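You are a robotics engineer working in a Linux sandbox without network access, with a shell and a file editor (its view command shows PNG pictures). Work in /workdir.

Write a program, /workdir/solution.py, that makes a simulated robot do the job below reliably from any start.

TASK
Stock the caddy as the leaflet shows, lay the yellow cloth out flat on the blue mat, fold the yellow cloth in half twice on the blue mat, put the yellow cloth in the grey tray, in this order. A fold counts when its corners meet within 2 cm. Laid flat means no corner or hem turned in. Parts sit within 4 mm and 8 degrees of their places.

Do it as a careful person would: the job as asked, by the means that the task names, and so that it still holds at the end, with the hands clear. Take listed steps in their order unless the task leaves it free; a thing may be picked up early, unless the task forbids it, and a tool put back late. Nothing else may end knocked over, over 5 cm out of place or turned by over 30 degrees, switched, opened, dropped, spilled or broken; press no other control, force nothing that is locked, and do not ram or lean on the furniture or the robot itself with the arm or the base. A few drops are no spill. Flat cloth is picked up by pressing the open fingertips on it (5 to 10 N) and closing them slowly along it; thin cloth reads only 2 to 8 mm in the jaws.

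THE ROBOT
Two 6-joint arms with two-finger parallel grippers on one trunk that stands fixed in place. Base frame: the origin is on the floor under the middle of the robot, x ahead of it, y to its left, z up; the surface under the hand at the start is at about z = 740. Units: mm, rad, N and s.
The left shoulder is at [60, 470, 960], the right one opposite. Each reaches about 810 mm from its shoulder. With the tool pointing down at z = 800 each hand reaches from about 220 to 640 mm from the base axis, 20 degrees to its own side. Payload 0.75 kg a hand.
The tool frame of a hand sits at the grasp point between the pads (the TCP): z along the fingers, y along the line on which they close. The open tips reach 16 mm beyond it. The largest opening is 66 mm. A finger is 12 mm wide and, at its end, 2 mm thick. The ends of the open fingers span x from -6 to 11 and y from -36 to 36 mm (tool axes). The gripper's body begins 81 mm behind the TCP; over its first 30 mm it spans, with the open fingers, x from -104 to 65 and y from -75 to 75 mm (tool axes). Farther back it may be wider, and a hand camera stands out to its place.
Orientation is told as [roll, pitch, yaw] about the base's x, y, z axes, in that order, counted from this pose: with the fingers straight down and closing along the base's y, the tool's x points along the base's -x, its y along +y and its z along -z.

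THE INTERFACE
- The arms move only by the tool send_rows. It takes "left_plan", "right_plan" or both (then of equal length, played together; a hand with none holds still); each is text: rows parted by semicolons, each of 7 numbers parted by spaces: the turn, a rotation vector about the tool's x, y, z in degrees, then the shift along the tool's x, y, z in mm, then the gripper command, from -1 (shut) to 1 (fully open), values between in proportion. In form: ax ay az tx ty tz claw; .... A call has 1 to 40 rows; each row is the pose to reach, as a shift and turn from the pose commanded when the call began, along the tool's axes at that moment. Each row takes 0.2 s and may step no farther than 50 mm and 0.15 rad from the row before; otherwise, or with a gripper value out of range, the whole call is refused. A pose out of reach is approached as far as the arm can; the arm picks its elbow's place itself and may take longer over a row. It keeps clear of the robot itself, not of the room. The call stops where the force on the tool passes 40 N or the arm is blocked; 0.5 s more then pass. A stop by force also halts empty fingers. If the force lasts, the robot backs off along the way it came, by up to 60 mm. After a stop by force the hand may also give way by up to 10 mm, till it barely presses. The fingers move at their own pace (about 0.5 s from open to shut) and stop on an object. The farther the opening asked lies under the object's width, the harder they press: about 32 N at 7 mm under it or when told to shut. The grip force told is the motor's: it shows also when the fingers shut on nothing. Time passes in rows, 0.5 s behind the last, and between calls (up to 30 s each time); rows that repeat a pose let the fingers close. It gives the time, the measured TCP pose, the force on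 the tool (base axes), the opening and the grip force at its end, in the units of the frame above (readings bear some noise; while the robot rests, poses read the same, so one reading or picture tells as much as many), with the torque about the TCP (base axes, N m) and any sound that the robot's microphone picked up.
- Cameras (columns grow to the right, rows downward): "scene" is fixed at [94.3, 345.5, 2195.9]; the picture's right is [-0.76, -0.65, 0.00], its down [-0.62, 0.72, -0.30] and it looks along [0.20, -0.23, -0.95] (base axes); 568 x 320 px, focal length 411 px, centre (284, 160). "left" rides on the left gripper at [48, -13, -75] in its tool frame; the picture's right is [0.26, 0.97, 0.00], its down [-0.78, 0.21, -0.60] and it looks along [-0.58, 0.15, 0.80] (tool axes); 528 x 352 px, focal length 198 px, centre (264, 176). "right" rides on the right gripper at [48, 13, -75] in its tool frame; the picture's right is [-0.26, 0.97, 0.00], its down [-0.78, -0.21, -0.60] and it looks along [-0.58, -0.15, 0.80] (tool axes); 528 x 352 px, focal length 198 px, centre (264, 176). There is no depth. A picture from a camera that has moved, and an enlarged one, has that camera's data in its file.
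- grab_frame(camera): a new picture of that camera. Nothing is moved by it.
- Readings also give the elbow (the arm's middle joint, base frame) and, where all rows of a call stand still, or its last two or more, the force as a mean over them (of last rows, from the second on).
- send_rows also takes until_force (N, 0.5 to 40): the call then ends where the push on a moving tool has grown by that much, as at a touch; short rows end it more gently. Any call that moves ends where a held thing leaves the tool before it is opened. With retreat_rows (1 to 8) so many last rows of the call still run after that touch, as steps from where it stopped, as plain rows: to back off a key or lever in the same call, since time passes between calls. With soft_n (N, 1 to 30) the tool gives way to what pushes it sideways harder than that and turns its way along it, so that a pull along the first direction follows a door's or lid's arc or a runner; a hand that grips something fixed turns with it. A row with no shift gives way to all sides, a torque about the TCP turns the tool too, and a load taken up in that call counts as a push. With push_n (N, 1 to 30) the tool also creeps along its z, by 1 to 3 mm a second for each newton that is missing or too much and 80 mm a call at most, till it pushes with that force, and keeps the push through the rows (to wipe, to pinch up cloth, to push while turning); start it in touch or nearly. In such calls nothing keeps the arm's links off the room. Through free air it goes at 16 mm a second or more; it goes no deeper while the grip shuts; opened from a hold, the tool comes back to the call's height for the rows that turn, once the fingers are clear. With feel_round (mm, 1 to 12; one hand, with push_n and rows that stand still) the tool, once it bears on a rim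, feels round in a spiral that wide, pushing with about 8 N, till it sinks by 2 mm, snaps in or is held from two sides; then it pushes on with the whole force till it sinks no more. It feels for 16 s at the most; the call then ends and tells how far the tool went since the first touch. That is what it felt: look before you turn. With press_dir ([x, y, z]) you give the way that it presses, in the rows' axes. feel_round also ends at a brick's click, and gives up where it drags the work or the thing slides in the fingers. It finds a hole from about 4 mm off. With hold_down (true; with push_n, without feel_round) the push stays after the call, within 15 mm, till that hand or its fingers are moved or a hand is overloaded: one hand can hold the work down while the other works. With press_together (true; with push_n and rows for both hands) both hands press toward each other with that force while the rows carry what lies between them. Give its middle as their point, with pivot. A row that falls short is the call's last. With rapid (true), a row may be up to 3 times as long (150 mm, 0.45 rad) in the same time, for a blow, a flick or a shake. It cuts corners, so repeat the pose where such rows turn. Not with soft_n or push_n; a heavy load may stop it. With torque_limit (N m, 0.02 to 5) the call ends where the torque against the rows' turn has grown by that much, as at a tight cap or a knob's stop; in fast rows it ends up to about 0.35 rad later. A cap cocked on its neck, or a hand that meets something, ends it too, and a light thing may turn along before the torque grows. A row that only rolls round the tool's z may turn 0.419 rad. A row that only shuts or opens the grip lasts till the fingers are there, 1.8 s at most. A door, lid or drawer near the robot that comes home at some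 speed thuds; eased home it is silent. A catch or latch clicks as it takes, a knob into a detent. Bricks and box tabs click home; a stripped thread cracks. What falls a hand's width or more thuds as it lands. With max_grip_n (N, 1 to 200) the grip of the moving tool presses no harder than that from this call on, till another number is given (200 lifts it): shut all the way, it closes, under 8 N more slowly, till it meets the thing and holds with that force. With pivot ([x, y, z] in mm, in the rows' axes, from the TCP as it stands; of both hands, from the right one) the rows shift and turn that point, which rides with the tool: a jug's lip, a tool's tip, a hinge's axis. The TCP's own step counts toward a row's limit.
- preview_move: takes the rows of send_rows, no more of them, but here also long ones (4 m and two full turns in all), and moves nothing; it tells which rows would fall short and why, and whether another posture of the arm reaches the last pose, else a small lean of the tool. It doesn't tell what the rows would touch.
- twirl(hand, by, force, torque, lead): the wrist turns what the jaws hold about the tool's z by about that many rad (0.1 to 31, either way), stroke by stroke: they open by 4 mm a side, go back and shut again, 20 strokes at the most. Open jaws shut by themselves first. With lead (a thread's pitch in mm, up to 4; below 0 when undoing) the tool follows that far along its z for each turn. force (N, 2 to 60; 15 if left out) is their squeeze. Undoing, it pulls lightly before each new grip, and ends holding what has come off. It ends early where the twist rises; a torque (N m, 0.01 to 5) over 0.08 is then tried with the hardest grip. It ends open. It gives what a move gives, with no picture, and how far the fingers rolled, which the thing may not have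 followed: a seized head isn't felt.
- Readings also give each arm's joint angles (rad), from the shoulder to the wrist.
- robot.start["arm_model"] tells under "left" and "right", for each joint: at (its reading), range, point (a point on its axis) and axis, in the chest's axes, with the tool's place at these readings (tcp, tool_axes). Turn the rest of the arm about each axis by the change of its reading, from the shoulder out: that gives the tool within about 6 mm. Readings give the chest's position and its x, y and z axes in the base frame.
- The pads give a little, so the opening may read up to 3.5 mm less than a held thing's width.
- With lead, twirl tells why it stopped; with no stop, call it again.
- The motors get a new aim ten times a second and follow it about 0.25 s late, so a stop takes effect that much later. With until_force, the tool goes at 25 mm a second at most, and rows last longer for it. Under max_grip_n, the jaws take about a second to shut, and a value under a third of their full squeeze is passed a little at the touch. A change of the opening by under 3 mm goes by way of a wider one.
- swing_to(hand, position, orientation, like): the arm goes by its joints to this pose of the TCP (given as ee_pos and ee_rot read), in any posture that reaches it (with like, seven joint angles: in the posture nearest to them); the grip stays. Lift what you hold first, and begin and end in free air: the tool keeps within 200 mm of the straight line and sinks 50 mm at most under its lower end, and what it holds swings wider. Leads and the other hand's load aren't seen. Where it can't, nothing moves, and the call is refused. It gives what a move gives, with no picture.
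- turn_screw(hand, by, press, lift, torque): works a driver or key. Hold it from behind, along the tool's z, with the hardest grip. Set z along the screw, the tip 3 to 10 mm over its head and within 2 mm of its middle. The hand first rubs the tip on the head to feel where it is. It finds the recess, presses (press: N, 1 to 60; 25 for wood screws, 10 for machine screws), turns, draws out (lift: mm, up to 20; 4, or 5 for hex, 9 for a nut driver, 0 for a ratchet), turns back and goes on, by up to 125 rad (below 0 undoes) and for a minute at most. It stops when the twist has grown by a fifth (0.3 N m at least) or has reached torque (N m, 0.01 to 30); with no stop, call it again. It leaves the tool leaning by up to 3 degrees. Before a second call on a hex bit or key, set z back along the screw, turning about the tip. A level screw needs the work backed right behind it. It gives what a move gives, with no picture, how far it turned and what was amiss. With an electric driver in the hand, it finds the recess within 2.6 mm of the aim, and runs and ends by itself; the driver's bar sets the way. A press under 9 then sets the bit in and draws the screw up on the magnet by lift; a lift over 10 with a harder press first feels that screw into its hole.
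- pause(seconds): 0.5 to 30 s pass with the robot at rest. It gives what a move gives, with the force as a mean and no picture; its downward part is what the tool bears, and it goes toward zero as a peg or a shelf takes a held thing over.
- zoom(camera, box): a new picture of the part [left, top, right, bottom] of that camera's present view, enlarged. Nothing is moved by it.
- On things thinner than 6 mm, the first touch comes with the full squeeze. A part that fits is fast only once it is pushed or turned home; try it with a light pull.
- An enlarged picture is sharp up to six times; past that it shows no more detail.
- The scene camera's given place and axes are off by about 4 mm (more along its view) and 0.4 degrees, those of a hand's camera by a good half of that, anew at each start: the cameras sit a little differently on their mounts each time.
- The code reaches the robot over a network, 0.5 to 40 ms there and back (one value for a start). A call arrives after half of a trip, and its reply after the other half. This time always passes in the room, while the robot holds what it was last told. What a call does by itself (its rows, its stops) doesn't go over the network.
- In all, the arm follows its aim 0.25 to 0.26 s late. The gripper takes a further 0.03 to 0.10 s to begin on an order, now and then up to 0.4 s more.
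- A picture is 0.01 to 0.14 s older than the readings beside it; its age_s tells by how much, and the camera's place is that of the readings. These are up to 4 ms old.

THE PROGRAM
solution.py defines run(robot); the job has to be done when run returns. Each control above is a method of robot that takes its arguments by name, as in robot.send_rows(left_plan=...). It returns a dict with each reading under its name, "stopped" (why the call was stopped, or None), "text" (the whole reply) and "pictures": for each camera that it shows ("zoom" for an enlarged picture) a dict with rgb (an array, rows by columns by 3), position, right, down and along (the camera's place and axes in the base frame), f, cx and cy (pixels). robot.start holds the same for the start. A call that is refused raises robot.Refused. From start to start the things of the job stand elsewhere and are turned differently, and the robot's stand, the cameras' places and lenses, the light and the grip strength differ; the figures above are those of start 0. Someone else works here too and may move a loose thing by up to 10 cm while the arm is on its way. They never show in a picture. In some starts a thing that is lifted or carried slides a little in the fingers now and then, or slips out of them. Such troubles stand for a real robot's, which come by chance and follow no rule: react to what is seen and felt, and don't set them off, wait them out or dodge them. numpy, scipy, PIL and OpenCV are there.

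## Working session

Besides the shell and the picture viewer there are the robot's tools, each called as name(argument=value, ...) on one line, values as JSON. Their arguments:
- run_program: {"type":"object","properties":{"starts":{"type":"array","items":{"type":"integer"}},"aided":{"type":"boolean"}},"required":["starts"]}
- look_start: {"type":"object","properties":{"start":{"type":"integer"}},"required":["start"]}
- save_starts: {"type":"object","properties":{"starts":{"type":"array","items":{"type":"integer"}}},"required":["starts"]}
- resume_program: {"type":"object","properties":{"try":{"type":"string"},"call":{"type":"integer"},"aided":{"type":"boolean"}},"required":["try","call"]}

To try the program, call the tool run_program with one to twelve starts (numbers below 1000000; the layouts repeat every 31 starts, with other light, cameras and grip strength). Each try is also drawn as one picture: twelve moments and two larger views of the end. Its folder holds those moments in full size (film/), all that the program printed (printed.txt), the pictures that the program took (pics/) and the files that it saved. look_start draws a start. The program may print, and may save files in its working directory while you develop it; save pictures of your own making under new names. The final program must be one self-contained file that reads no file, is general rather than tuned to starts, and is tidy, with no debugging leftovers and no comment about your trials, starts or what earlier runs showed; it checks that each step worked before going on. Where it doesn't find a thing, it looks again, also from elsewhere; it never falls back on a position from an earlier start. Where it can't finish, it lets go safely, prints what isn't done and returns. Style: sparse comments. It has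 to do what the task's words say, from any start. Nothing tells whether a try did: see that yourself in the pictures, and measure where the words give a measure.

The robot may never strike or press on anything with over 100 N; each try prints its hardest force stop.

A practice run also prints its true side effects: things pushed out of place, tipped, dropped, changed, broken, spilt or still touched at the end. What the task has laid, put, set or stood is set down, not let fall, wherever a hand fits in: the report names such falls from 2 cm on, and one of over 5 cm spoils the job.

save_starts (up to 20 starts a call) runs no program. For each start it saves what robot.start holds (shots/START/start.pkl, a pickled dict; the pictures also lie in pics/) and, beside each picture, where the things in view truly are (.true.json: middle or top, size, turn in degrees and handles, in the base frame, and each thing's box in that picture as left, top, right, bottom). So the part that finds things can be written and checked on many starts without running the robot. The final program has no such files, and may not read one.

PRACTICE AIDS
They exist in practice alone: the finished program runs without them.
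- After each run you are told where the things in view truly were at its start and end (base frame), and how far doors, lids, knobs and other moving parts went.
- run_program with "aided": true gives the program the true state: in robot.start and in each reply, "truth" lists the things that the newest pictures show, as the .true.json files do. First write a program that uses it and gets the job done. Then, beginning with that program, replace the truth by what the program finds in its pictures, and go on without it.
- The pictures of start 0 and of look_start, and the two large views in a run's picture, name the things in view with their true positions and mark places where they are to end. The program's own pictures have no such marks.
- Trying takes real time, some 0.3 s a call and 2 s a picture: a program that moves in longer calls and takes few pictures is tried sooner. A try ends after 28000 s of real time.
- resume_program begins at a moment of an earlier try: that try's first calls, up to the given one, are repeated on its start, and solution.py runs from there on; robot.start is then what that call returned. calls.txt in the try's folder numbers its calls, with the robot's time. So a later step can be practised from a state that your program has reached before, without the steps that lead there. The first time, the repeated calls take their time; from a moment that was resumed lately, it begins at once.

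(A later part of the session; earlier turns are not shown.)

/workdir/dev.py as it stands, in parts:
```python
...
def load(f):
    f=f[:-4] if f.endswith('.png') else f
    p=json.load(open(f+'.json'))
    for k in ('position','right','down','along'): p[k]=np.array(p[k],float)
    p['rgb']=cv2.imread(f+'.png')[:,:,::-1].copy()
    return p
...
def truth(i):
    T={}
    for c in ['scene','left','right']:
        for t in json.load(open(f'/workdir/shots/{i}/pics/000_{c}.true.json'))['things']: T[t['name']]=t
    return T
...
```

```bash
cd /workdir && cat src/vision.py
```

```text
# ---------------------------------------------------------------- pictures

BENCH, MAT, DARK, PALE, RED, BLUE, YELLOW, BROWN, GREEN, OTHER = (1 << k for k in range(10))
ANY = 1023
GROUND = BENCH | MAT


def colour_classes(rgb):
    logs = np.log(rgb + 8)
    a, b = logs[..., 0] - logs[..., 1], logs[..., 2] - logs[..., 1]
    light = rgb.mean(-1)
    grey = (abs(a - .01) < .19) & (abs(b + .04) < .2)
    rules = [(light < 22, DARK), (a > .78 - .35 * np.minimum(b + .3, 0), RED),
             ((a > np.maximum(.25, -.45 * b)) & (b > -1.1), BROWN),
             ((a > -.1) & (b < -.42), YELLOW), ((a < -.3) & (b < -.41), GREEN),
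             ((a < -.39) & (b > .2), BLUE), ((a < .05) & (b > .16), MAT),
             ((a < -.18), BENCH), (grey & (light < 98), DARK), (grey, PALE)]
    return np.select([r for r, _ in rules], [c for _, c in rules], OTHER).astype(np.uint16)


class View:
    """A picture with its colours balanced and classed; what the robot hides has class 0."""

    def __init__(self, world, camera, picture):
        self.world, self.arm = world, world.body.arms.get(camera)
        self.f, self.centre = picture['f'], np.array([picture['cx'], picture['cy']])
        self.told = camera_pose(picture)
        if self.arm:
            self.q = self.arm.joints(self.told @ inv(self.arm.mount))
        rgb = cv2.GaussianBlur(np.asarray(picture['rgb'], np.float32), (0, 0), .7)
        r, g, b = rgb.transpose(2, 0, 1)
        samples = [((g > 1.3 * r) & (g < 1.95 * r) & (g > 1.04 * b) & (b > 1.06 * r), (78, 120, 98)),
                   ((b > 1.3 * g) & (b < 2 * g) & (g > r) & (g < 1.5 * r) & (b > 50), (69, 82, 128))]
        seen, colour = max(samples, key=lambda s: s[0].sum())
        if seen.sum() > 3000:
            world.gains[camera] = np.float32(colour / np.median(rgb[seen], 0))
        self.rgb = rgb * world.gains.get(camera, 1)
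        self.size = np.array(rgb.shape[1::-1])
        self.colours = colour_classes(self.rgb)
        self.classes = self.colours * ~self.robot_mask()

    def robot_mask(self):
        mask = np.zeros(self.rgb.shape[:2], np.uint8)
        into = inv(self.pose())
        for arm in self.world.body.arms.values():
            pieces = arm.shape(arm.tool, arm.gap)[:4 if arm is self.arm else None]
            for piece in pieces:
                X = apply(into, piece)
                if (X[:, 2] > 8).sum() > 2:
                    cv2.fillConvexPoly(mask, cv2.convexHull(np.int32(self.pixels(X[X[:, 2] > 8]))), 1)
        spread = int(self.f * (.03 if self.arm else .01))
        near = cv2.dilate(mask, np.ones((2 * spread + 1,) * 2, np.uint8))
        dark = cv2.dilate(np.uint8(self.colours & (DARK | PALE | OTHER) > 0) * near, np.ones((5, 5), np.uint8))
        return dark > 0

    def pose(self, x=None):
        x = self.world.x if x is None else x
        if not self.arm:
            return self.told @ nudge(x[SCENE])
        error = x[ARM[self.arm.side]]
        return self.arm.true_pose(self.q, error) @ self.arm.camera_on_tool(error)

    def pixels(self, X):
        return X[..., :2] / np.maximum(X[..., 2:], 1) * self.f + self.centre - .5

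    def project(self, X):
        return self.pixels(apply(inv(self.pose()), X))

    def on_plane(self, uv, z):
        C = self.pose()
        d = (np.asarray(uv, float) + .5 - self.centre) / self.f
        d = d @ C[:3, :2].T + C[:3, 2]
        return C[:3, 3] + d * ((z - C[2, 3]) / np.minimum(d[..., 2:], -1e-3))

    def read(self, image, uv):
        """The image at these pixels, 0 outside it."""
        flat = np.clip(uv, -9, 9000).astype(np.float32).reshape(-1, 2)
        rows = np.resize(flat, (-(-len(flat) // 4096), 4096, 2))
        out = cv2.remap(image, rows, None, cv2.INTER_LINEAR if image.dtype == np.float32 else cv2.INTER_NEAREST)
        return out.reshape(-1, *image.shape[2:])[:len(flat)].reshape(uv.shape[:-1] + image.shape[2:])

    def find_edges(self, uv, normal, reach, inner, outer, lenience):
        """How far along each normal the picture has an edge, at best from an inner to an outer class."""
        s = np.arange(-np.ceil(reach.max()) - 3, np.ceil(reach.max()) + 3.1, .5)
        line = uv[:, None] + s[:, None] * normal[:, None]
        rgb, classes = self.read(self.rgb, line), self.read(self.classes, line)
        fits = (classes[:, :-10] & inner[:, None] > 0) & (classes[:, 10:] & outer[:, None] > 0)
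        step = rgb[:, 6:-4] - rgb[:, 4:-6]
        shade = (outer == DARK)[:, None]
        strength = np.where(shade, np.maximum(-step.sum(-1), 0) / 1.7, norm(step))
        fits &= np.where(shade, rgb[:, 10:].sum(-1) < .88 * rgb[:, :-10].sum(-1), classes[:, :-10] != classes[:, 10:])
        s = s[5:-5]
        rated = strength * np.maximum(fits, lenience) * (abs(s) <= reach[:, None]) * (1 - .3 * abs(s) / reach[:, None])
        best = rated.argmax(1)
        near = np.clip(best[:, None] + np.arange(-3, 4), 0, len(s) - 1)
        weights = np.take_along_axis(strength, near, 1) ** 2 + 1e-9
        return (weights * s[near]).sum(1) / weights.sum(1), rated.max(1) > 3.5


# ---------------------------------------------------------------- things

def ring(count):
    return np.c_[toward(np.arange(count) * 2 * np.pi / count).T, np.zeros(count)]


def outline(half, spacing):
    """Points on a rectangle's sides and their outward normals."""
    points, normals = [], []
    for out in ring(4).round():
        side = np.cross(UP, out)
        length = abs(side[:2]) @ half - 5
        for t in np.linspace(-length, length, int(2 * length / spacing) + 2):
            points.append(out * at(half, 0) + t * side)
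            normals.append(out)
    return np.array(points), np.array(normals)


def edge_set(X, out, inner, outer, along=None):
    along = np.cross(UP, out) if along is None else along
    return [np.broadcast_to(v, np.shape(X)) for v in (X, along, out)] + \
        [np.broadcast_to(v, len(X)) for v in (inner, outer)]


class Thing:
    """A rigid thing whose frame lies in the middle of its foot."""
    yaws = np.zeros(1)
    grid, least, enough, lenience = 6., .55, 50, 0.
    slack = (6, 6, .01, 1e-4, 1e-4, .05)

    def __init__(self, name):
        self.name = name
        self.base = self.slot = self.world = self.holder = None
        self.stocked = False

    def local(self, x=None):
        return self.base @ nudge((self.world.x if x is None else x)[self.slot])

    @property
    def pose(self):
        return self.holder.tool @ self.local() if self.holder else self.local()

    @property
    def xy(self):
        return self.pose[:2, 3]

    @property
    def yaw(self):
        return heading(self.pose[:, 0])

    def bonus(self, view, place):
        return 0.

    def hides(self, eye, X):
        return np.zeros(len(X), bool)


class Slab(Thing):
    def __init__(self, name, size, colour, around, period):
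        super().__init__(name)
        self.half, self.height = np.array(size[:2]) / 2, size[2]
        self.colour, self.around, self.radius = colour, around, norm(self.half)
        self.yaws = np.arange(-period / 2, period / 2, np.pi / 36)

    def probes(self):
        X, out = outline(self.half, self.half[0] / 2.5)
        top = self.height * UP
        return [(np.vstack([top, X - 7 * out + top, X[::3] / 2 + top]), self.colour),
                (X + 9 * out + top, ANY & ~self.colour)]

    def hull(self, margin=0.):
        x, y = self.half + margin
        return block((0, -x, x, -y, y), (self.height, -x, x, -y, y), (4, 4, 2))

    def edges(self, eye):
        X, out = outline(self.half, self.half[0] / 22)
        X[:, 2] = np.where(((eye - X) * out).sum(1) > 0, 0, self.height)
        return [edge_set(X, out, self.colour, self.around)]

    def beyond(self, xy):
        """How far these points lie outside the outline; below 0 within it."""
        return (abs((xy - self.xy) @ self.pose[:2, :2]) - self.half).max(-1)

    def distance(self, X):
        d = np.c_[abs(X[:, :2]) - self.half, X[:, 2] - self.height]
        return norm(np.maximum(d, 0)) + np.minimum(d.max(1), 0)


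class Tray(Slab):
    FLOOR = 4.

    def __init__(self):
        super().__init__('grey tray', (215, 215, 20), PALE, GROUND, np.pi / 2)

    def distance(self, X):
        hollow = np.minimum((self.half - 3 - abs(X[:, :2])).min(1), X[:, 2] - self.FLOOR)
        return np.maximum(super().distance(X), hollow)


class Caddy(Slab):
    FLOOR = 6.
    slack = (6, 6, 1, .008, .008, .06)

    def __init__(self, parts):
        super().__init__('caddy', (190, 124, 34), DARK, GROUND, 2 * np.pi)
        self.parts = parts

    def probes(self):
        (top, colour), (around, _) = super().probes()
        return [(top, ANY & ~GROUND if self.parts[0].stocked else colour), (around, ANY & ~DARK)]

    def bonus(self, view, place):
        light, signs = view.rgb.mean(-1) * (view.classes & (DARK | PALE) > 0), []
        for p in self.parts:
            if p.stocked:
                axis = at(p.hole, 0) + np.outer(np.linspace(45, p.levels[1], 6), UP)
                signs.append(view.read(view.classes, place(axis)) & p.colour > 0)
            else:
                top, hole = (view.read(light, place(at(p.hole, self.height) + ring(6) * (p.bore + d))) for d in (5, -5))
                signs.append(np.clip(3 * (top - hole) / (top + 1), -1, 1) * (top > 0) * (hole > 0))
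        return np.hstack(signs).mean(-1)

    def edges(self, eye):
        return super().edges(eye) + [edge_set(at(p.hole, self.height) + ring(32) * p.bore, -ring(32), DARK | PALE, DARK)
                                     for p in self.parts if not p.stocked]

    def hides(self, eye, X):
        t = (self.height - eye[2]) / np.minimum(X[:, 2] - eye[2], -1)
        return (X[:, 2] < self.height - 1) & (abs(eye[:2] + t[:, None] * (X - eye)[:, :2]) < self.half).all(1)

    def seat(self, part):
        return apply(self.pose, at(part.hole, self.FLOOR))


class Leaflet(Thing):
    """A card folded like a tent; its x axis points from the printed side to the back."""
    HALF, HEIGHT = np.array([96., 210.]), 265.
    yaws = np.arange(-.5, .51, .05)
    grid, radius = 8., 231.

    def face(self, across, up):
        return np.array([[self.HALF[0] * (z / self.HEIGHT - 1), y, z] for z in up for y in across])

    def probes(self):
        across = np.linspace(-200, 200, 7)
        return [(np.vstack([self.face([0], [8]), self.face(across, [8]), self.face([-203, 203], [40, 80, 120])]), PALE),
                (np.vstack([self.face(across, [0]) - [9, 0, 0], self.face([-222, 222], [3, 25, 50])]), ANY & ~PALE)]

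    def distance(self, X):
        slope = unit([self.HEIGHT, self.HALF[0]])
        d = np.c_[(abs(X[:, 0]) - self.HALF[0]) * slope[0] + X[:, 2] * slope[1],
                  abs(X[:, 1]) - self.HALF[1], X[:, 2] - self.HEIGHT]
        return norm(np.maximum(d, 0)) + np.minimum(d.max(1), 0) - 8


class Part(Thing):
    """A container, given by its profile of (height, radius), and its hole in the caddy."""
    grid, least, enough, lenience = 3., .3, 20, .45
    slack = (7, 7, .3, .002, .002, 1e-4)

    def __init__(self, name, profile, cap_from, colour, cap_colour, grip_at, hole, bore):
        super().__init__(name)
        self.levels, self.radii = np.array(profile, float).T
        self.radius, self.height = self.radii[0], self.levels[-1]
        self.cap_from, self.colour, self.cap_colour = cap_from, colour, cap_colour
        self.grip_at, self.hole, self.bore = grip_at, np.array(hole, float), bore

    def radius_at(self, z):
        return np.interp(z, self.levels, self.radii)

    def probes(self):
        r, heights = self.radius, self.levels[1] * np.array([.14, .3, .92])
        return [(np.array([[r * np.cos(a), r * np.sin(a), z] for z in heights for a in (0, -.5, .5)]), self.colour),
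                (np.array([[0, s * (r + 7), z] for z in heights for s in (-1, 1)] + [[r + 8, 0, 0]]), ANY & ~self.colour),
                (np.array([[0, s * self.radii[-1] / 2, self.height - 5] for s in (-1, 0, 1)]), self.cap_colour)]

    def hull(self, margin=0.):
        return np.vstack([ring(8) * (self.radius + margin) + z * UP
                          for z in np.linspace(-margin, self.height + margin, 4)])

    def crosses(self, eye, X, before):
        """Whether the sight lines to X meet the part, before X or anywhere."""
        d = X - eye
        middle = (at((0, 0), self.height / 2) - eye) @ d.T / norm(d) ** 2
        t = middle[:, None] + np.linspace(-.6, .6, 101) * self.height / norm(d)[:, None]
        P = eye + t[..., None] * d[:, None]
        inside = (P[..., 2] > 0) & (P[..., 2] < self.height) & (norm(P[..., :2]) < self.radius_at(P[..., 2]))
        return (inside & ((t < 1) | (not before))).any(1)

    def hides(self, eye, X):
        return self.crosses(eye, X, True)

    def edges(self, eye):
        sets = []
        z = np.arange(2, self.height - 1, 3.)
        r = self.radius_at(z)
        straight = abs(self.radius_at(z + 1.5) - self.radius_at(z - 1.5)) < .05
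        z, r = z[straight], r[straight]
        for side in (-1, 1):
            out = np.c_[toward(heading(eye) + side * np.arccos(np.minimum(r / norm(eye[:2]), 1))).T, 0 * z]
            sets.append((out * r[:, None] + np.outer(z, UP), out, 0 * out + UP))
        for z, r in zip(self.levels, self.radii):
            out = ring(48 if z == 0 else 28)
            sets.append((out * r + z * UP, out, np.cross(UP, out)))
        X, out, along = (np.vstack(v) for v in zip(*sets))
        on = ~self.crosses(eye, X + .6 * out, False)
        colour = np.where(X[:, 2] > self.cap_from, self.cap_colour, self.colour)
        sets = [edge_set(X[on], out[on], colour[on], ANY & ~colour[on], along[on])]
        if not self.colour & self.cap_colour:
            out = ring(28)
            X = out * self.radius_at(self.cap_from + .2) + self.cap_from * UP
            on = (unit(eye - X) * out).sum(1) > .15
            sets.append(edge_set(X[on], UP, self.colour, self.cap_colour, np.cross(UP, out[on])))
        return sets

    def distance(self, X):
        d = np.stack([norm(X[:, :2])[:, None] - self.radii[1:], X[:, 2:] - self.levels[1:]], -1)
        return (norm(np.maximum(d, 0)) + np.minimum(d.max(-1), 0)).min(1)


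def leaflet_parts():
    """The parts in the leaflet's order."""
    return [
        Part('alcohol dispenser', [(0, 26), (69, 26), (78, 17), (84, 17), (98, 21)], 78, PALE, PALE | DARK, 60, (-60, 26.4), 26.6),
        Part('flux remover can', [(0, 21), (98, 21.2), (120, 20.8), (125, 15.5)], 98, RED, DARK, 84, (7, 28), 21.6),
        Part('lacquer bottle', [(0, 19), (66, 19), (74, 13.3), (92, 13.3)], 74, BLUE, PALE, 60, (66, 28), 19.6),
        Part('swab tube', [(0, 16.5), (91, 16.5), (91.1, 17.2), (104, 17)], 91, YELLOW, PALE, 78, (-60, -36.6), 17.1),
        Part('flux bottle', [(0, 13.5), (64, 13.5), (73, 7.5), (88, 7.5), (100, 2.5)], 73, BROWN, DARK, 58, (7, -35), 14.1),
        Part('solder tube', [(0, 10.5), (68, 10.5), (68.1, 11.2), (80, 11)], 68, GREEN, PALE | DARK, 60, (66, -35), 11.1)]


# ---------------------------------------------------------------- what stands where

SCENE, SHAKE = slice(0, 6), slice(6, 12)
ARM = {'left': slice(12, 33), 'right': slice(33, 54)}
ARM_SPREAD = [.02, .012, .012, .045, .035, .05] + [4] * 3 + [.005] * 3 + [.004] * 3 + [1.8] * 3 + [.004] * 3
PLINTH = 178., 845.
WORK_AREA = (200, 900), (-640, 680)


class World:
    """One Kalman filter over the places of things and the errors of arms and cameras."""

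    def __init__(self, body):
        self.body, self.gains = body, {}
        self.parts = leaflet_parts()
        self.caddy = Caddy(self.parts)
        self.mat = Slab('blue mat', (390, 390, 2), MAT, BENCH, np.pi / 2)
        self.tray = Tray()
        self.leaflet = Leaflet('leaflet')
        self.things = [self.mat, self.tray, self.leaflet, self.caddy] + self.parts
        self.x = np.zeros(54 + 6 * len(self.things))
        self.P = np.eye(len(self.x))
        self.forget(SCENE, [4, 4, 8, .007, .007, .007])
        for k, thing in enumerate(self.things):
            thing.world, thing.slot = self, slice(54 + 6 * k, 60 + 6 * k)
        for side, arm in body.arms.items():
            arm.error = self.x[ARM[side]]
            self.forget(ARM[side], ARM_SPREAD)
            self.tie_fingertips(arm)

    def forget(self, slot, spread):
        self.x[slot] = self.P[slot, :] = self.P[:, slot] = 0
        self.loosen(slot, spread)

    def loosen(self, slot, spread):
        self.P[slot, slot] += np.diag(np.square(spread))

    def put(self, thing, T, spread=None, holder=None):
        thing.base, thing.holder = T, holder
        self.forget(thing.slot, thing.slack if spread is None else spread)

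    def tie_fingertips(self, arm):
        """However the joints err, the fingertips lie within some millimetres of their reading."""
        slot = ARM[arm.side]
        q = arm.joints(arm.pointing(at((420, arm.shoulder[1] / 3), TABLE + 100)))
        H = np.array([arm.true_pose(q, e)[:3, 3] - arm.forward(q)[:3, 3] for e in np.eye(21) * 1e-4]).T / 1e-4
        P = self.P[slot, slot]
        P -= P @ H.T @ np.linalg.solve(H @ P @ H.T + 25 * np.eye(3), H @ P)

    def look(self, camera):
        return View(self, camera, self.body.robot.grab_frame(camera=camera)['pictures'][camera])

    def zoom(self, camera, points):
        """An enlarged picture that holds these points."""
        arm, whole = self.body.arms.get(camera), self.body.robot.start['pictures'][camera]
        C = arm.tool @ arm.camera_on_tool() if arm else camera_pose(whole) @ nudge(self.x[SCENE])
        size = np.array(whole['rgb'].shape[1::-1])
        X = apply(inv(C), points)
        uv = np.clip(X[:, :2] / np.maximum(X[:, 2:], 1) * whole['f'] + size / 2, 0, size)
        half = size / 2 * max((np.ptp(uv, axis=0) / size).max(), 1 / 6)
        if half[0] > .45 * size[0]:
            return self.look(camera)
        middle = np.clip((uv.min(0) + uv.max(0)) / 2, half, size - half)
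        box = [int(round(v)) for v in (*(middle - half), *(middle + half))]
        return View(self, camera, self.body.robot.zoom(camera=camera, box=box)['pictures']['zoom'])

    def ground(self, xy):
        for slab, top in ((self.tray, TABLE + Tray.FLOOR), (self.mat, MAT_TOP)):
            if slab.base is not None and slab.beyond(xy) < 0:
                return top
        return TABLE

    def rate(self, thing, views, xy, yaw):
        """How well the thing, standing at each of these places, explains the views."""
        groups = thing.probes()
        hits, shown = np.zeros((2, len(groups), len(xy)))
        bonus = 0.
        for view in views:
            angle = heading((view.pose()[:2, 3] - xy).T) if isinstance(thing, Part) else yaw
            c, s = np.cos(angle)[:, None], np.sin(angle)[:, None]

            def place(X):
                return view.project(np.stack([xy[:, :1] + c * X[:, 0] - s * X[:, 1],
                                              xy[:, 1:] + s * X[:, 0] + c * X[:, 1], TABLE + X[:, 2] + 0 * c], -1))
            weight = np.minimum(norm(np.ptp(place(groups[0][0][::3]), axis=1)) / 14, 1) ** 2
            for k, (X, colour) in enumerate(groups):
                classes = view.read(view.classes, place(X))
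                hits[k] += weight * (classes & colour > 0).mean(1)
                shown[k] += weight * (classes > 0).mean(1)
            bonus = bonus + thing.bonus(view, place)
        share = hits / (shown + .08)
        share[2:] = .5 + .5 * share[2:]
        return share.prod(0) * (1 + bonus / (shown[0] + .08))

    def gone(self, thing, views):
        """Whether the views show bare bench where the thing stood."""
        X = apply(thing.pose, thing.hull() * [.6, .6, .8])
        classes = np.hstack([view.read(view.classes, view.project(X)) for view in views])
        return (classes & GROUND > 0).sum() > .35 * (classes > 0).sum() + 2

    def search(self, thing, views, near=None, within=150.):
        """Put the thing where the views show it best; False if they do not show it."""
        xy = np.stack(np.meshgrid(*[np.arange(*r, thing.grid) for r in WORK_AREA]), -1).reshape(-1, 2)
        if near is not None:
            xy = xy[norm(xy - near) < within]
        if isinstance(thing, (Part, Caddy)):
            xy = xy[norm(xy - self.body.left.shoulder[:2]) < 830]
        for other in self.things[1:3]:
            if other.base is not None and other is not thing:
                xy = xy[other.distance(apply(inv(other.pose), np.c_[xy, np.full(len(xy), TABLE)])) > 0]
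        X, colour = thing.probes()[0]
        if not isinstance(thing, Leaflet):
            X = X[::3] * UP if isinstance(thing, Part) else ring(8) * (thing.half.min() - 12) + X[0]
        X = np.c_[xy, np.full(len(xy), TABLE)][:, None] + X[:9]
        classes = np.hstack([view.read(view.classes, view.project(X)) for view in views])
        xy = xy[(classes & colour > 0).sum(1) > (.6 if isinstance(thing, Slab) else .25) * (classes > 0).sum(1) + .5]
        if not len(xy):
            return False
        scores = np.array([self.rate(thing, views, xy, np.full(len(xy), yaw)) for yaw in thing.yaws])
        turn, spot = np.unravel_index(scores.argmax(), scores.shape)
        note('search', thing.name, xy[spot], np.degrees(thing.yaws[turn]), scores.max(), len(xy))
        if scores.max() < thing.least:
            return False
        z = self.ground(xy[spot]) if isinstance(thing, Part) else TABLE
        self.put(thing, pose(at(xy[spot], z), rot(0, 0, thing.yaws[turn])))
        return True

    def seen_from(self, view, thing, x):
        """The thing's pose in the camera's frame under the state x."""
        T = thing.local(x)
        if thing.holder is view.arm is not None:
            return inv(view.arm.camera_on_tool(x[ARM[view.arm.side]])) @ T
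        return inv(view.pose(x) @ nudge(x[SHAKE])) @ T

    def visible_edges(self, view, thing, T):
        eye = inv(T)[:3, 3]
        X, along, out, inner, outer = (np.concatenate(v) for v in zip(*thing.edges(eye)))
        uv = view.pixels(apply(T, X))
        normal = unit((view.pixels(apply(T, X + .1 * along)) - uv)[:, ::-1] * [1, -1])
        normal *= np.sign(((view.pixels(apply(T, X + .1 * out)) - uv) * normal).sum(1))[:, None]
        shown = (view.read(view.classes, uv + 3 * normal) > 0) & (view.read(view.classes, uv - 3 * normal) > 0)
        shown &= apply(T, X)[:, 2] > 20
        for other in [self.caddy] + self.parts:
            if other is not thing and other.base is not None:
                into = inv(other.pose) @ thing.pose
                shown &= ~other.hides(apply(into, eye), apply(into, X))
        return X[shown], uv[shown], normal[shown], inner[shown], outer[shown]

    def fit(self, view, thing, least=.5):
        """Match the thing's edges and learn from them. None if too little of it shows."""
        self.forget(SHAKE, [.25] * 3 + [.0008] * 3)
        x, L = self.x.copy(), np.linalg.cholesky(self.P + 1e-12 * np.eye(len(self.x)))
        used = np.r_[SHAKE, thing.slot, ARM[view.arm.side] if view.arm else SCENE]
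        for shrink in (1, .5, .2, 0):
            T = self.seen_from(view, thing, x)
            X, uv, normal, inner, outer = self.visible_edges(view, thing, T)
            if len(X) < thing.enough:
                return None
            H = np.zeros((len(X), len(x)))
            for k in used:
                moved = self.seen_from(view, thing, x + 1e-5 * (np.arange(len(x)) == k))
                H[:, k] = ((view.pixels(apply(moved, X)) - uv) * normal).sum(1) / 1e-5
            A = H @ L
            blur = np.hypot(.6, .3 * view.f / np.median(apply(T, X)[:, 2]))
            reach = np.minimum(2.5 * norm(A), 45) * shrink + 3.5 * blur
            offset, found = view.find_edges(uv, normal, reach, inner, outer, thing.lenience)
            target, miss = offset + H @ (x - self.x), offset
            for scale in np.geomspace(reach.max() / 2, blur, 8):
                weight = found / (1 + (miss / scale / 1.5) ** 2) ** 2 / max(blur, scale / 2) ** 2 * min(1, 40 / len(X))
                info = np.eye(len(x)) + A.T @ (A * weight[:, None])
                y = np.linalg.solve(info, A.T @ (weight * target))
                miss = target - A @ y
            x = self.x + L @ y
        good = found & (abs(miss) < 2.2 * blur)
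        note('fit', thing.name, view.arm.side if view.arm else 'scene', good.sum(), '/', len(X), 'rms', float(np.sqrt(np.mean(miss[good] ** 2))) if good.any() else 0, 'y', norm(y), 'd', (x - self.x)[thing.slot] * [1, 1, 1, 57, 57, 57])
        self.debug = uv + normal * (offset - miss)[:, None], good; snap(view, self, thing.name)  # DEV
        if good.mean() < least or norm(y) > 7:
            return False
        self.x[:] = x
        P = L @ np.linalg.solve(info, L.T)
        self.P = (P + P.T) / 2
        return True

    def clearance(self, X, ignore=()):
        """The least distance from these points to anything that stands on the bench."""
        least = min(60., np.maximum(X[:, 0] - PLINTH[0], X[:, 2] - PLINTH[1]).min())
        for thing in self.things[1:]:
            if thing.base is not None and thing not in ignore and not thing.holder:
                local = apply(inv(thing.pose), X)
                local = local[norm(local[:, :2]) < thing.radius + least]
                least = thing.distance(local).min(initial=least)
        return least
```

```bash
cd /workdir && cat tops.py ex.sh st.sh ed.py dry.py; nproc; ls runs | tail -20
```

```text
from dev import *
import sys
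rows=[[cv2.resize(cv2.imread(f)[30:-30,30:-30,::-1],(int(sys.argv[1]),)*2,interpolation=cv2.INTER_AREA) for f in sorted(glob.glob(r+'/top_*.png'))] for r in sys.argv[2:]]
n=min(max(map(len,rows)),1900//int(sys.argv[1]));ims=[]
for r in rows: ims+=r+[np.zeros((9,9,3),np.uint8)]*(-len(r)%n)
save('v/a.png',tile(ims,n))
#!/bin/bash
# ex.sh runs... : notes + tops + hand pictures
cd /workdir
for r in "$@"; do grep -v -e '^\[5\] cloth' -e real -e lies runs/$r*/notes.txt; done
python3 - "$@" <<'P'
from dev import *
import sys
rows=[]
for r in sys.argv[1:]:
    d=glob.glob('runs/'+r+'*')[0];ims=[]
    for k,l in enumerate(runlog(d)):
        f=d+'/top_%03d.png'%(k+1)
        if os.path.exists(f):
            if k<6: continue
            t=cv2.imread(f)[:,:,::-1]
            m=(t[...,0].astype(int)-t[...,2]>90);y,x=[int(np.clip(np.median(c),h,len(t)-h)) for c,h in zip(np.nonzero(m),(150,188))]
            ims.append(cv2.resize(t[y-150:y+150,x-187:x+188],(312,250),interpolation=cv2.INTER_AREA))
        elif 'file' in l: ims.append(cv2.resize(cv2.imread(l['file'])[:,44:-44,::-1],(312,250),interpolation=cv2.INTER_AREA))
        else: continue
        cv2.putText(ims[-1],str(k+1),(3,16),0,.6,(255,255,255),2)
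    rows+=ims+[np.zeros((9,9,3),np.uint8)]*(-len(ims)%6)
save('v/a.png',tile(rows,6))
P
#!/bin/bash
cd /workdir
for r in runs/$1*; do echo $r $(grep pinched $r/notes.txt | sed 's/.*pinched//' | tr -d ' '); grep -h -e STOPPED -e 'PUT DOWN' -e SLIPPED -e GONE $r/notes.txt | cut -c1-120; done
def sub(f,*pairs):
    f='/workdir/src/'+f+'.py';s=open(f).read()
    for a,b in zip(pairs[::2],pairs[1::2]):
        assert s.count(a)==1,(s.count(a),a)
        s=s.replace(a,b)
    open(f,'w').write(s)
def redef(f,name,new):
    """replace the def/class that begins with `name` (with its indent)"""
    f='/workdir/src/'+f+'.py';L=open(f).read().split('\n')
    k=[i for i,l in enumerate(L) if l.startswith(name)];assert len(k)==1,(name,k)
    i=k[0];ind=len(name)-len(name.lstrip());j=i+1
    while j<len(L) and (not L[j].strip() or len(L[j])-len(L[j].lstrip())>ind): j+=1
    while not L[j-1].strip(): j-=1
    L[i:j]=new.strip('\n').split('\n') if new else []
    open(f,'w').write('\n'.join(L))
# dry run: a kinematic robot that shows stored pictures
from hv import *
class Dry:
    Refused=Exception
    def __init__(s,b): s.b=b;s.start=b.robot.start;s.t=0
    def send_rows(s,**k):
        r=dict(stopped=None,text='',time_s=s.t)
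        for h,a in s.b.arms.items():
            T,g=a.read,a.gap
            if h+'_plan' in k:
                v=np.array(k[h+'_plan'].split(';')[-1].split(),float);q=a.joints(a.aim@pose(v[3:6],rot(np.radians(v[:3]))));T=a.forward(q-a.lead(q,a.way));g=max(2,(v[6]+1)*33)
            r.update({h+'_ee_pos':T[:3,3],h+'_ee_rot':Rotation.from_matrix(T[:3,:3]@DOWN).as_euler('xyz'),h+'_finger_gap':g,h+'_contact_force':[0,0,0]})
        return r
    def grab_frame(s,camera,box=None):
        if camera=='scene': p=s.pic
        else:
            a=s.b.arms[camera];C=a.read@a.mount;p=dict(s.start['pictures'][camera],position=C[:3,3],right=C[:3,0],down=C[:3,1],along=C[:3,2]);p['rgb']=0*p['rgb']
        return dict(pictures={camera:p,'zoom':p})
    zoom=grab_frame
import lib
def dry(run,call):
    b,w=world_of(run);L=runlog('runs/'+run);b.take([l['reply'] for l in L[:call] if 'left_ee_pos' in l['reply']][-1])
    for a in b.arms.values(): a.aim=a.read;a.goal=a.tool
    b.robot=Dry(b);b.robot.pic=load(L[call-1]['file']);lib.show=lambda *a:0;lib.state=lambda *a:0
    return b,w
if __name__=='__main__':
    for run,call in (('031_start10',241),('031_start13',212),('031_start5',261),('031_start12',254)):
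        b,w=dry(run,call);f=Folder(b,w);NOTES.clear()
        def stop(a): Folder.put_down(f,a);raise StopIteration
        f.put_down=stop
        try: f.flatten()
        except StopIteration: pass
        print('\n'.join(n for n in NOTES if 'press' not in n and 'shut' not in n and 'room [60, 60]' not in n and 'unmoved' not in n))
2
025_start19
026_start19
027_start19
028_start19
029_start19
030_start19
031_start1
031_start10
031_start12
031_start13
031_start14
031_start15
031_start17
031_start5
032_start36
032_start41
032_start43
032_start44
032_start45
032_start46
```

```bash
cd /workdir && ./ex.sh 029 030 | grep -e ===== -e ' up ' -e hang -e apex -e open | cut -c1-220
```

```text
[12] up tips [[370, 0, 764], [297, -60, 762]] C [[280, -57, 754], [266, -50, 749], [415, -244, 743], [428, -242, 744]]
[13] hang tips [[311, -40, 1000], [310, -138, 998]] C [[297, -150, 992], [283, -156, 996], [318, -162, 774], [318, -137, 761]]
[14] apex tips [[473, -45, 859], [470, -131, 859]] C [[459, -146, 851], [445, -156, 854], [319, -158, 745], [335, -146, 743]]
[21] open tips [[384, -47, 747], [371, -124, 751]] C [[341, -137, 744], [328, -142, 744], [308, -151, 746], [323, -141, 742]]
[12] up tips [[253, 41, 764], [267, -220, 765]] C [[249, 46, 774], [517, 55, 744], [532, -221, 748], [263, -225, 776]]
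[13] hang tips [[254, -130, 1031], [472, -273, 1036]] C [[244, -127, 1037], [262, -157, 772], [494, -290, 791], [474, -280, 1047]]
[14] apex tips [[339, -1, 887], [552, -141, 883]] C [[330, 2, 894], [273, -132, 755], [512, -258, 747], [552, -148, 894]]
[22] open tips [[289, -137, 751], [520, -242, 751]] C [[280, -126, 757], [274, -140, 743], [522, -262, 746], [521, -249, 764]]
[25] ===== fold1 [ 10.  13. 276. 277. 280. 281.]
[33] up tips [[357, -44, 776], [305, -140, 770]] C [[292, -140, 747], [289, -150, 746], [499, -263, 743], [496, -257, 753]]
[36] hang tips [[247, -68, 1024], [248, -180, 1017]] C [[238, -185, 993], [241, -194, 990], [240, -169, 770], [251, -203, 788]]
[37] apex tips [[403, -79, 889], [400, -168, 883]] C [[389, -173, 859], [391, -183, 857], [254, -176, 745], [300, -205, 743]]
[45] open tips [[317, -85, 754], [274, -155, 752]] C [[245, -156, 745], [251, -167, 743], [220, -135, 747], [255, -180, 743]]
[48] ===== fold2 [14. 14. 27. 32. 45. 58.]
[55] up tips [[264, -133, 763]] C [[264, -155, 778], [253, -157, 786], [203, -143, 746], [241, -185, 743]]
[57] hang tips [[332, -124, 937]] C [[332, -147, 952], [323, -150, 961], [225, -175, 746], [272, -199, 743]]
[65] ===== tray [ 15.  28. 210. 210. 224. 225.]
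```

View /workdir/v/a.png

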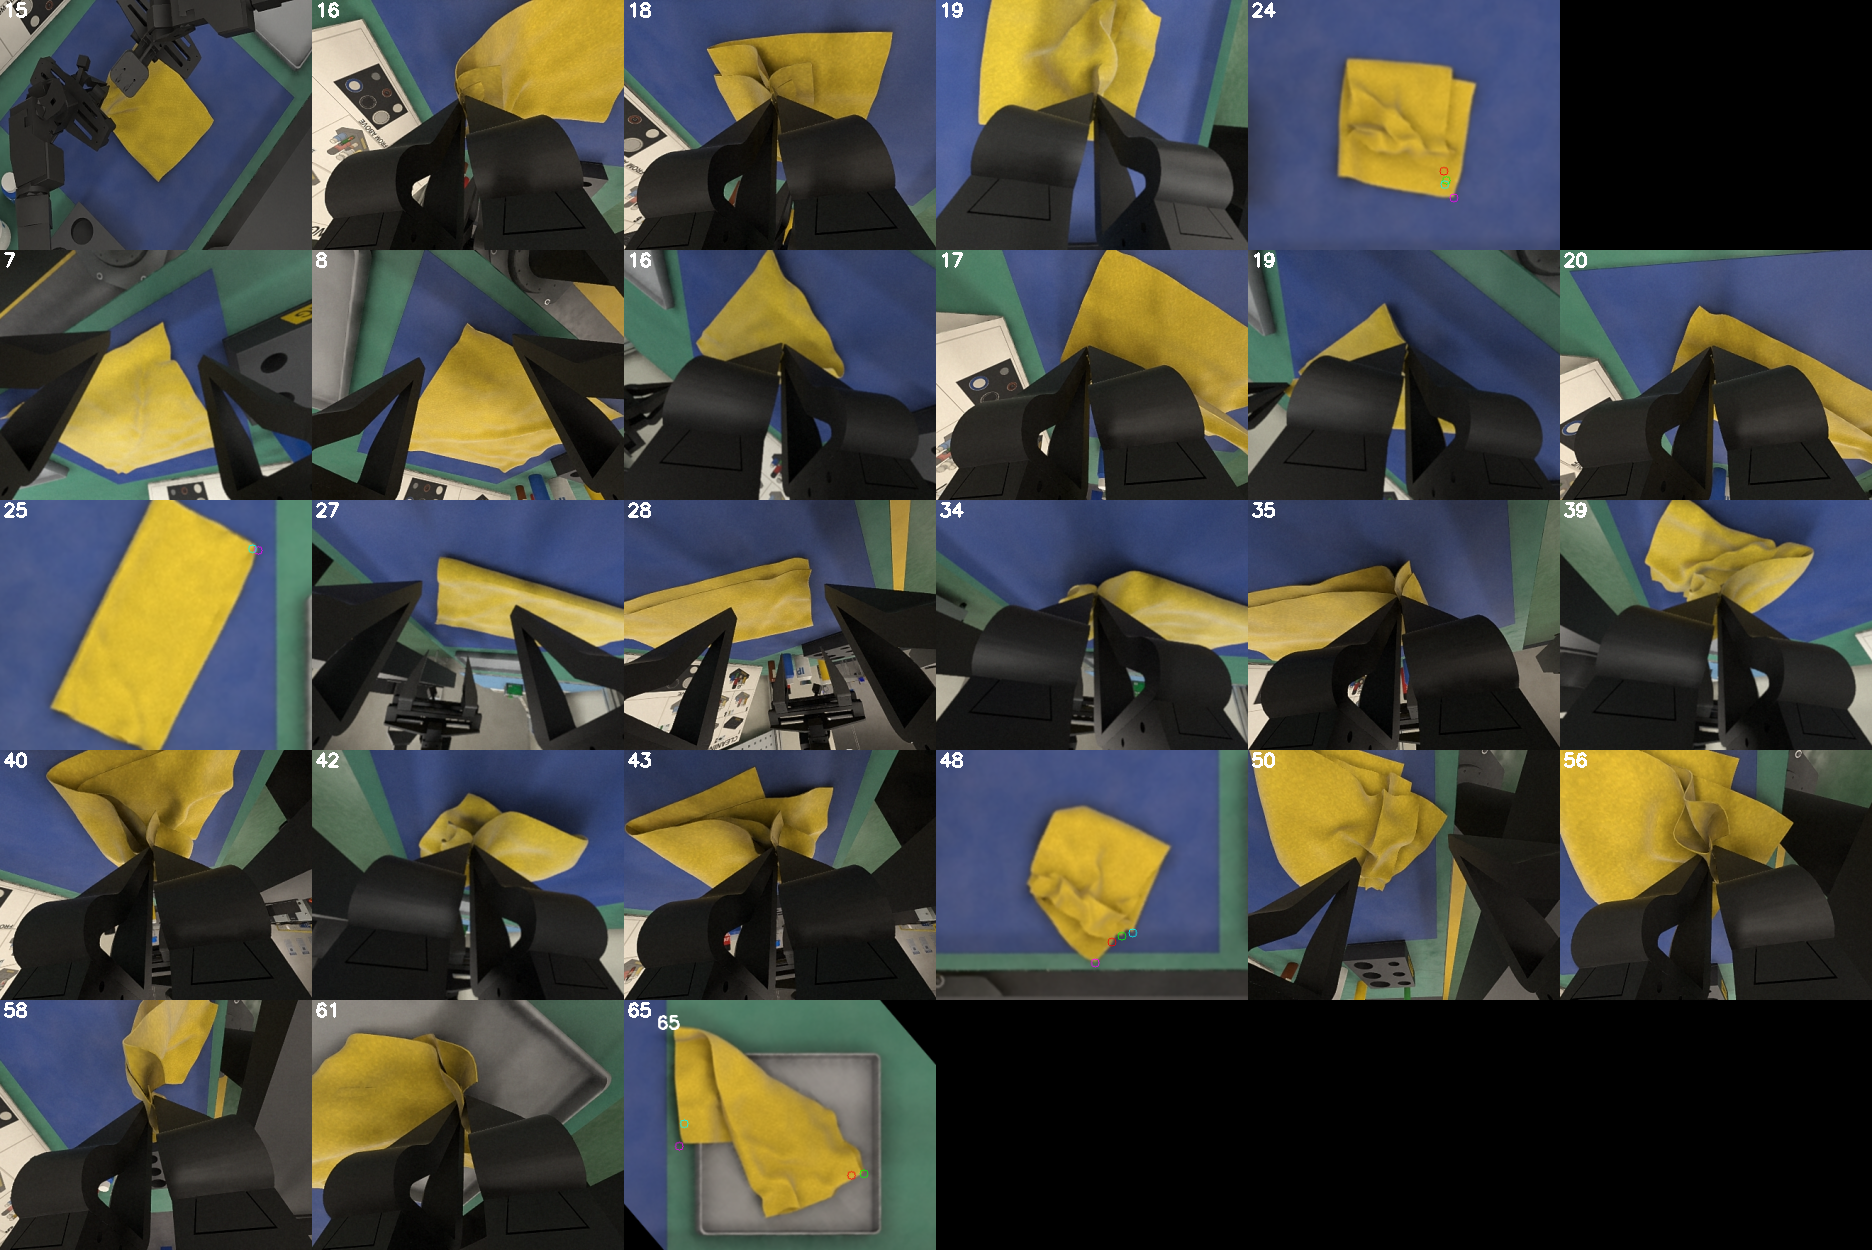

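```bash
cd /workdir && cat dev.py hv.py lib.py; python3 - <<'P'
import json,glob,numpy as np
for s in range(20):
    T={}
    for f in glob.glob(f'shots/{s}/pics/*.true.json'):
        d=json.load(open(f)); d=d if isinstance(d,list) else d.get('things',d)
        for t in d: T[t['name']]=t
    if s==0: print({k:list(v) for k,v in T.items() if 'cadd' in k or 'cloth' in k})
    g=lambda n:[v for k,v in T.items() if n in k][0]
    p=lambda t:np.round(t.get('top',t.get('middle'))[:2]).astype(int).tolist()
    print(s,'mat',p(g('mat')),'caddy',p(g('caddy')),g('caddy').get('turn'))
P
```

```text
import json,cv2,numpy as np,pickle,glob,os
def load(f):
    f=f[:-4] if f.endswith('.png') else f
    p=json.load(open(f+'.json'))
    for k in ('position','right','down','along'): p[k]=np.array(p[k],float)
    p['rgb']=cv2.imread(f+'.png')[:,:,::-1].copy()
    return p
def proj(p,X):
    d=np.array(X,float)-p['position']
    z=d@p['along']
    return np.stack([d@p['right']/z*p['f']+p['cx'],d@p['down']/z*p['f']+p['cy']],-1)
def rect(p,c,z,half,res,yaw=0):
    a=np.arange(-half,half,res)
    U,V=np.meshgrid(a,-a)
    cs,sn=np.cos(yaw),np.sin(yaw)
    X=np.stack([c[0]+cs*U-sn*V,c[1]+sn*U+cs*V,np.full_like(U,z)],-1)
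    uv=proj(p,X).astype(np.float32)-.5
    return cv2.remap(p['rgb'],uv[...,0],uv[...,1],cv2.INTER_CUBIC)
def save(f,rgb): cv2.imwrite(f,np.ascontiguousarray(rgb[:,:,::-1]) if rgb.ndim==3 else rgb)
def tile(ims,cols):
    ims=[i if i.ndim==3 else np.dstack([i]*3) for i in ims]
    h=max(i.shape[0] for i in ims);w=max(i.shape[1] for i in ims)
    M=np.zeros((-(-len(ims)//cols)*h,cols*w,3),np.uint8)
    for k,i in enumerate(ims): M[k//cols*h:k//cols*h+i.shape[0],k%cols*w:k%cols*w+i.shape[1]]=i
    return M
def truth(i):
    T={}
    for c in ['scene','left','right']:
        for t in json.load(open(f'/workdir/shots/{i}/pics/000_{c}.true.json'))['things']: T[t['name']]=t
    return T
def runlog(run):
    L=pickle.load(open(run+'/log.pkl','rb'))
    fs=sorted([f for f in glob.glob(run+'/pics/*.png') if not os.path.basename(f).startswith('000_')],key=lambda f:int(os.path.basename(f).split('_')[0]))
    ps=[l for l in L if l['call'] in('zoom','grab_frame') and 'refused' not in l['reply']]
    for l,f in zip(ps[::-1],fs[::-1]): l['file']=f

    return L
from lib import *
import sys
def world_of(run):
    d='/workdir/runs/'+run
    st=pickle.load(open(d+'/start.pkl','rb'));st['pictures']={c:load(f'{d}/pics/000_{c}') for c in('scene','left','right')}
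    b=Body(Fake(st));w=World(b)
    w.x[:],w.P,B,w.gains=pickle.load(open(d+'/world.pkl','rb'))
    for t,x in zip(w.things,B): t.base,t.stocked=x if isinstance(x,tuple) else (x,False)
    return b,w
def topview(b,w,l,mid,half,scale=2):
    v=View(w,l['args']['camera'],load(l['file']))
    st=np.arange(-half,half,1/scale);X,Y=np.meshgrid(mid[0]-st,mid[1]-st,indexing='ij')
    im=np.clip(v.read(v.rgb,v.project(np.dstack([X,Y,0*X+MAT_TOP+2]))),0,255).astype(np.uint8).copy()
    for g in range(-600,900,50):
        r=int((mid[0]+half-g)*scale);c=int((mid[1]+half-g)*scale)
        if 0<=r<len(im): im[r,::4]=255;cv2.putText(im,str(g),(0,r),0,.45,(255,255,255),1)
        if 0<=c<len(im): im[::4,c]=255;cv2.putText(im,str(g),(c,12),0,.45,(255,255,255),1)
    return im
if __name__=='__main__':
    b,w=world_of(sys.argv[1]);L=runlog(glob.glob('runs/'+sys.argv[2]+'*')[0]);mid=[float(v) for v in sys.argv[3].split(',')]
    ims=[]
    for k in map(int,sys.argv[4:]):
        b.take([l['reply'] for l in L[:k] if 'left_ee_pos' in l['reply']][-1]);ims.append(topview(b,w,L[k-1],mid[:2],mid[2],220/mid[2]))
    save('v/a.png',tile(ims,4))
from dev import *
for _f in ('core','vision','job','stock','cloth','fold','logger'):
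    if os.path.exists(f'/workdir/src/{_f}.py'): exec(compile(open(f'/workdir/src/{_f}.py').read(),f'/workdir/src/{_f}.py','exec'))
np.set_printoptions(precision=2,suppress=True,linewidth=200)
class Fake:
    Refused=Exception
    def __init__(s,start): s.start=start
PAL={0:(255,0,255),BENCH:(60,120,90),MAT:(60,70,150),DARK:(40,40,40),PALE:(220,220,220),RED:(255,0,0),BLUE:(0,160,255),YELLOW:(255,230,0),BROWN:(150,80,20),GREEN:(0,255,0),OTHER:(255,150,150)}
def paint(c):
    o=np.zeros(c.shape+(3,),np.uint8)
    for k,v in PAL.items(): o[c==k]=v
    return o
def u8(v): return np.clip(v.rgb,0,255).astype(np.uint8)
class Replay:
    """hands back a run's replies whatever is asked"""
    class Refused(Exception): pass
    def __init__(s,run):
        s.L=runlog(run);s.k=0
        if os.path.exists(run+'/start.pkl'):
            s.start=pickle.load(open(run+'/start.pkl','rb'))
            s.start['pictures']={c:load(f'{run}/pics/000_{c}') for c in('scene','left','right')}
        else: s.start=pickle.load(open(f"/workdir/shots/{run.split('start')[-1]}/start.pkl",'rb'))
    def __getattr__(s,n):
        def f(**k):
            if s.k>=len(s.L): raise StopIteration
            l=s.L[s.k];s.k+=1
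            assert (l['call'] in('zoom','grab_frame'))==(n in('zoom','grab_frame')),(s.k,l['call'],n)
            a=dict(l['reply'])
            if 'refused' in a: raise s.Refused(a['refused'])
            if 'file' in l: p=load(l['file']);a['pictures']={'zoom':p,l['args']['camera']:p}
            return a
        return f
def overlay(v,w):
    im=u8(v).copy()
    if hasattr(w,'debug'):
        for (x,y),g in zip(*w.debug): cv2.circle(im,(int(x*16),int(y*16)),14,(0,255,0) if g else (255,0,255),-1,cv2.LINE_AA,4)
    return im
{'cleaning caddy': ['name', 'centre', 'size', 'yaw', 'tilt', 'foot_top_z', 'box'], 'yellow cloth': ['name', 'centre', 'corners', 'top_z', 'own_corners', 'lies_open', 'box']}Traceback (most recent call last):
  File "<stdin>", line 10, in <module>
  File "<stdin>", line 9, in <lambda>
TypeError: 'NoneType' object is not subscriptable
```

```bash
cd /workdir && python3 - <<'P'
from dev import *
for s in range(20):
    T=truth(s);c=T['cleaning caddy'];a=np.radians(c['yaw']);R=np.array([[np.cos(a),-np.sin(a)],[np.sin(a),np.cos(a)]])
    C=np.array([[95,62],[-95,62],[-95,-62],[95,-62]])@R.T+c['centre'][:2]
    print(s,'mat',np.int32(T['blue mat']['top'][:2]),'caddy',np.int32(c['centre'][:2]),'lowest y corner',np.int32(C[C[:,1].argmin()]),'rel',int(C[:,1].min()-T['blue mat']['top'][1]))
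P
```

```text
0 mat [425  60] caddy [337 392] lowest y corner [399 297] rel 237
1 mat [475 -40] caddy [369 323] lowest y corner [424 223] rel 263
2 mat [425 -90] caddy [329 331] lowest y corner [350 219] rel 309
3 mat [425  10] caddy [363 351] lowest y corner [318 246] rel 236
4 mat [425  10] caddy [374 337] lowest y corner [449 252] rel 242
5 mat [425  10] caddy [367 436] lowest y corner [359 322] rel 312
6 mat [425 -40] caddy [384 315] lowest y corner [476 249] rel 289
7 mat [475 -40] caddy [359 316] lowest y corner [302 217] rel 257
8 mat [425  60] caddy [336 476] lowest y corner [277 378] rel 318
9 mat [475 -40] caddy [401 291] lowest y corner [459 193] rel 233
10 mat [425 -40] caddy [376 188] lowest y corner [427  87] rel 127
11 mat [475 -40] caddy [391 364] lowest y corner [475 287] rel 327
12 mat [475 -40] caddy [408 172] lowest y corner [416  58] rel 98
13 mat [425  60] caddy [360 319] lowest y corner [353 205] rel 145
14 mat [425 -40] caddy [335 417] lowest y corner [379 312] rel 352
15 mat [425  10] caddy [358 317] lowest y corner [336 205] rel 195
16 mat [425 -90] caddy [317 251] lowest y corner [281 143] rel 233
17 mat [425 -90] caddy [357 138] lowest y corner [300  39] rel 129
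18 mat [425  10] caddy [408 450] lowest y corner [380 339] rel 329
19 mat [425 -90] caddy [357 193] lowest y corner [419  98] rel 188
```

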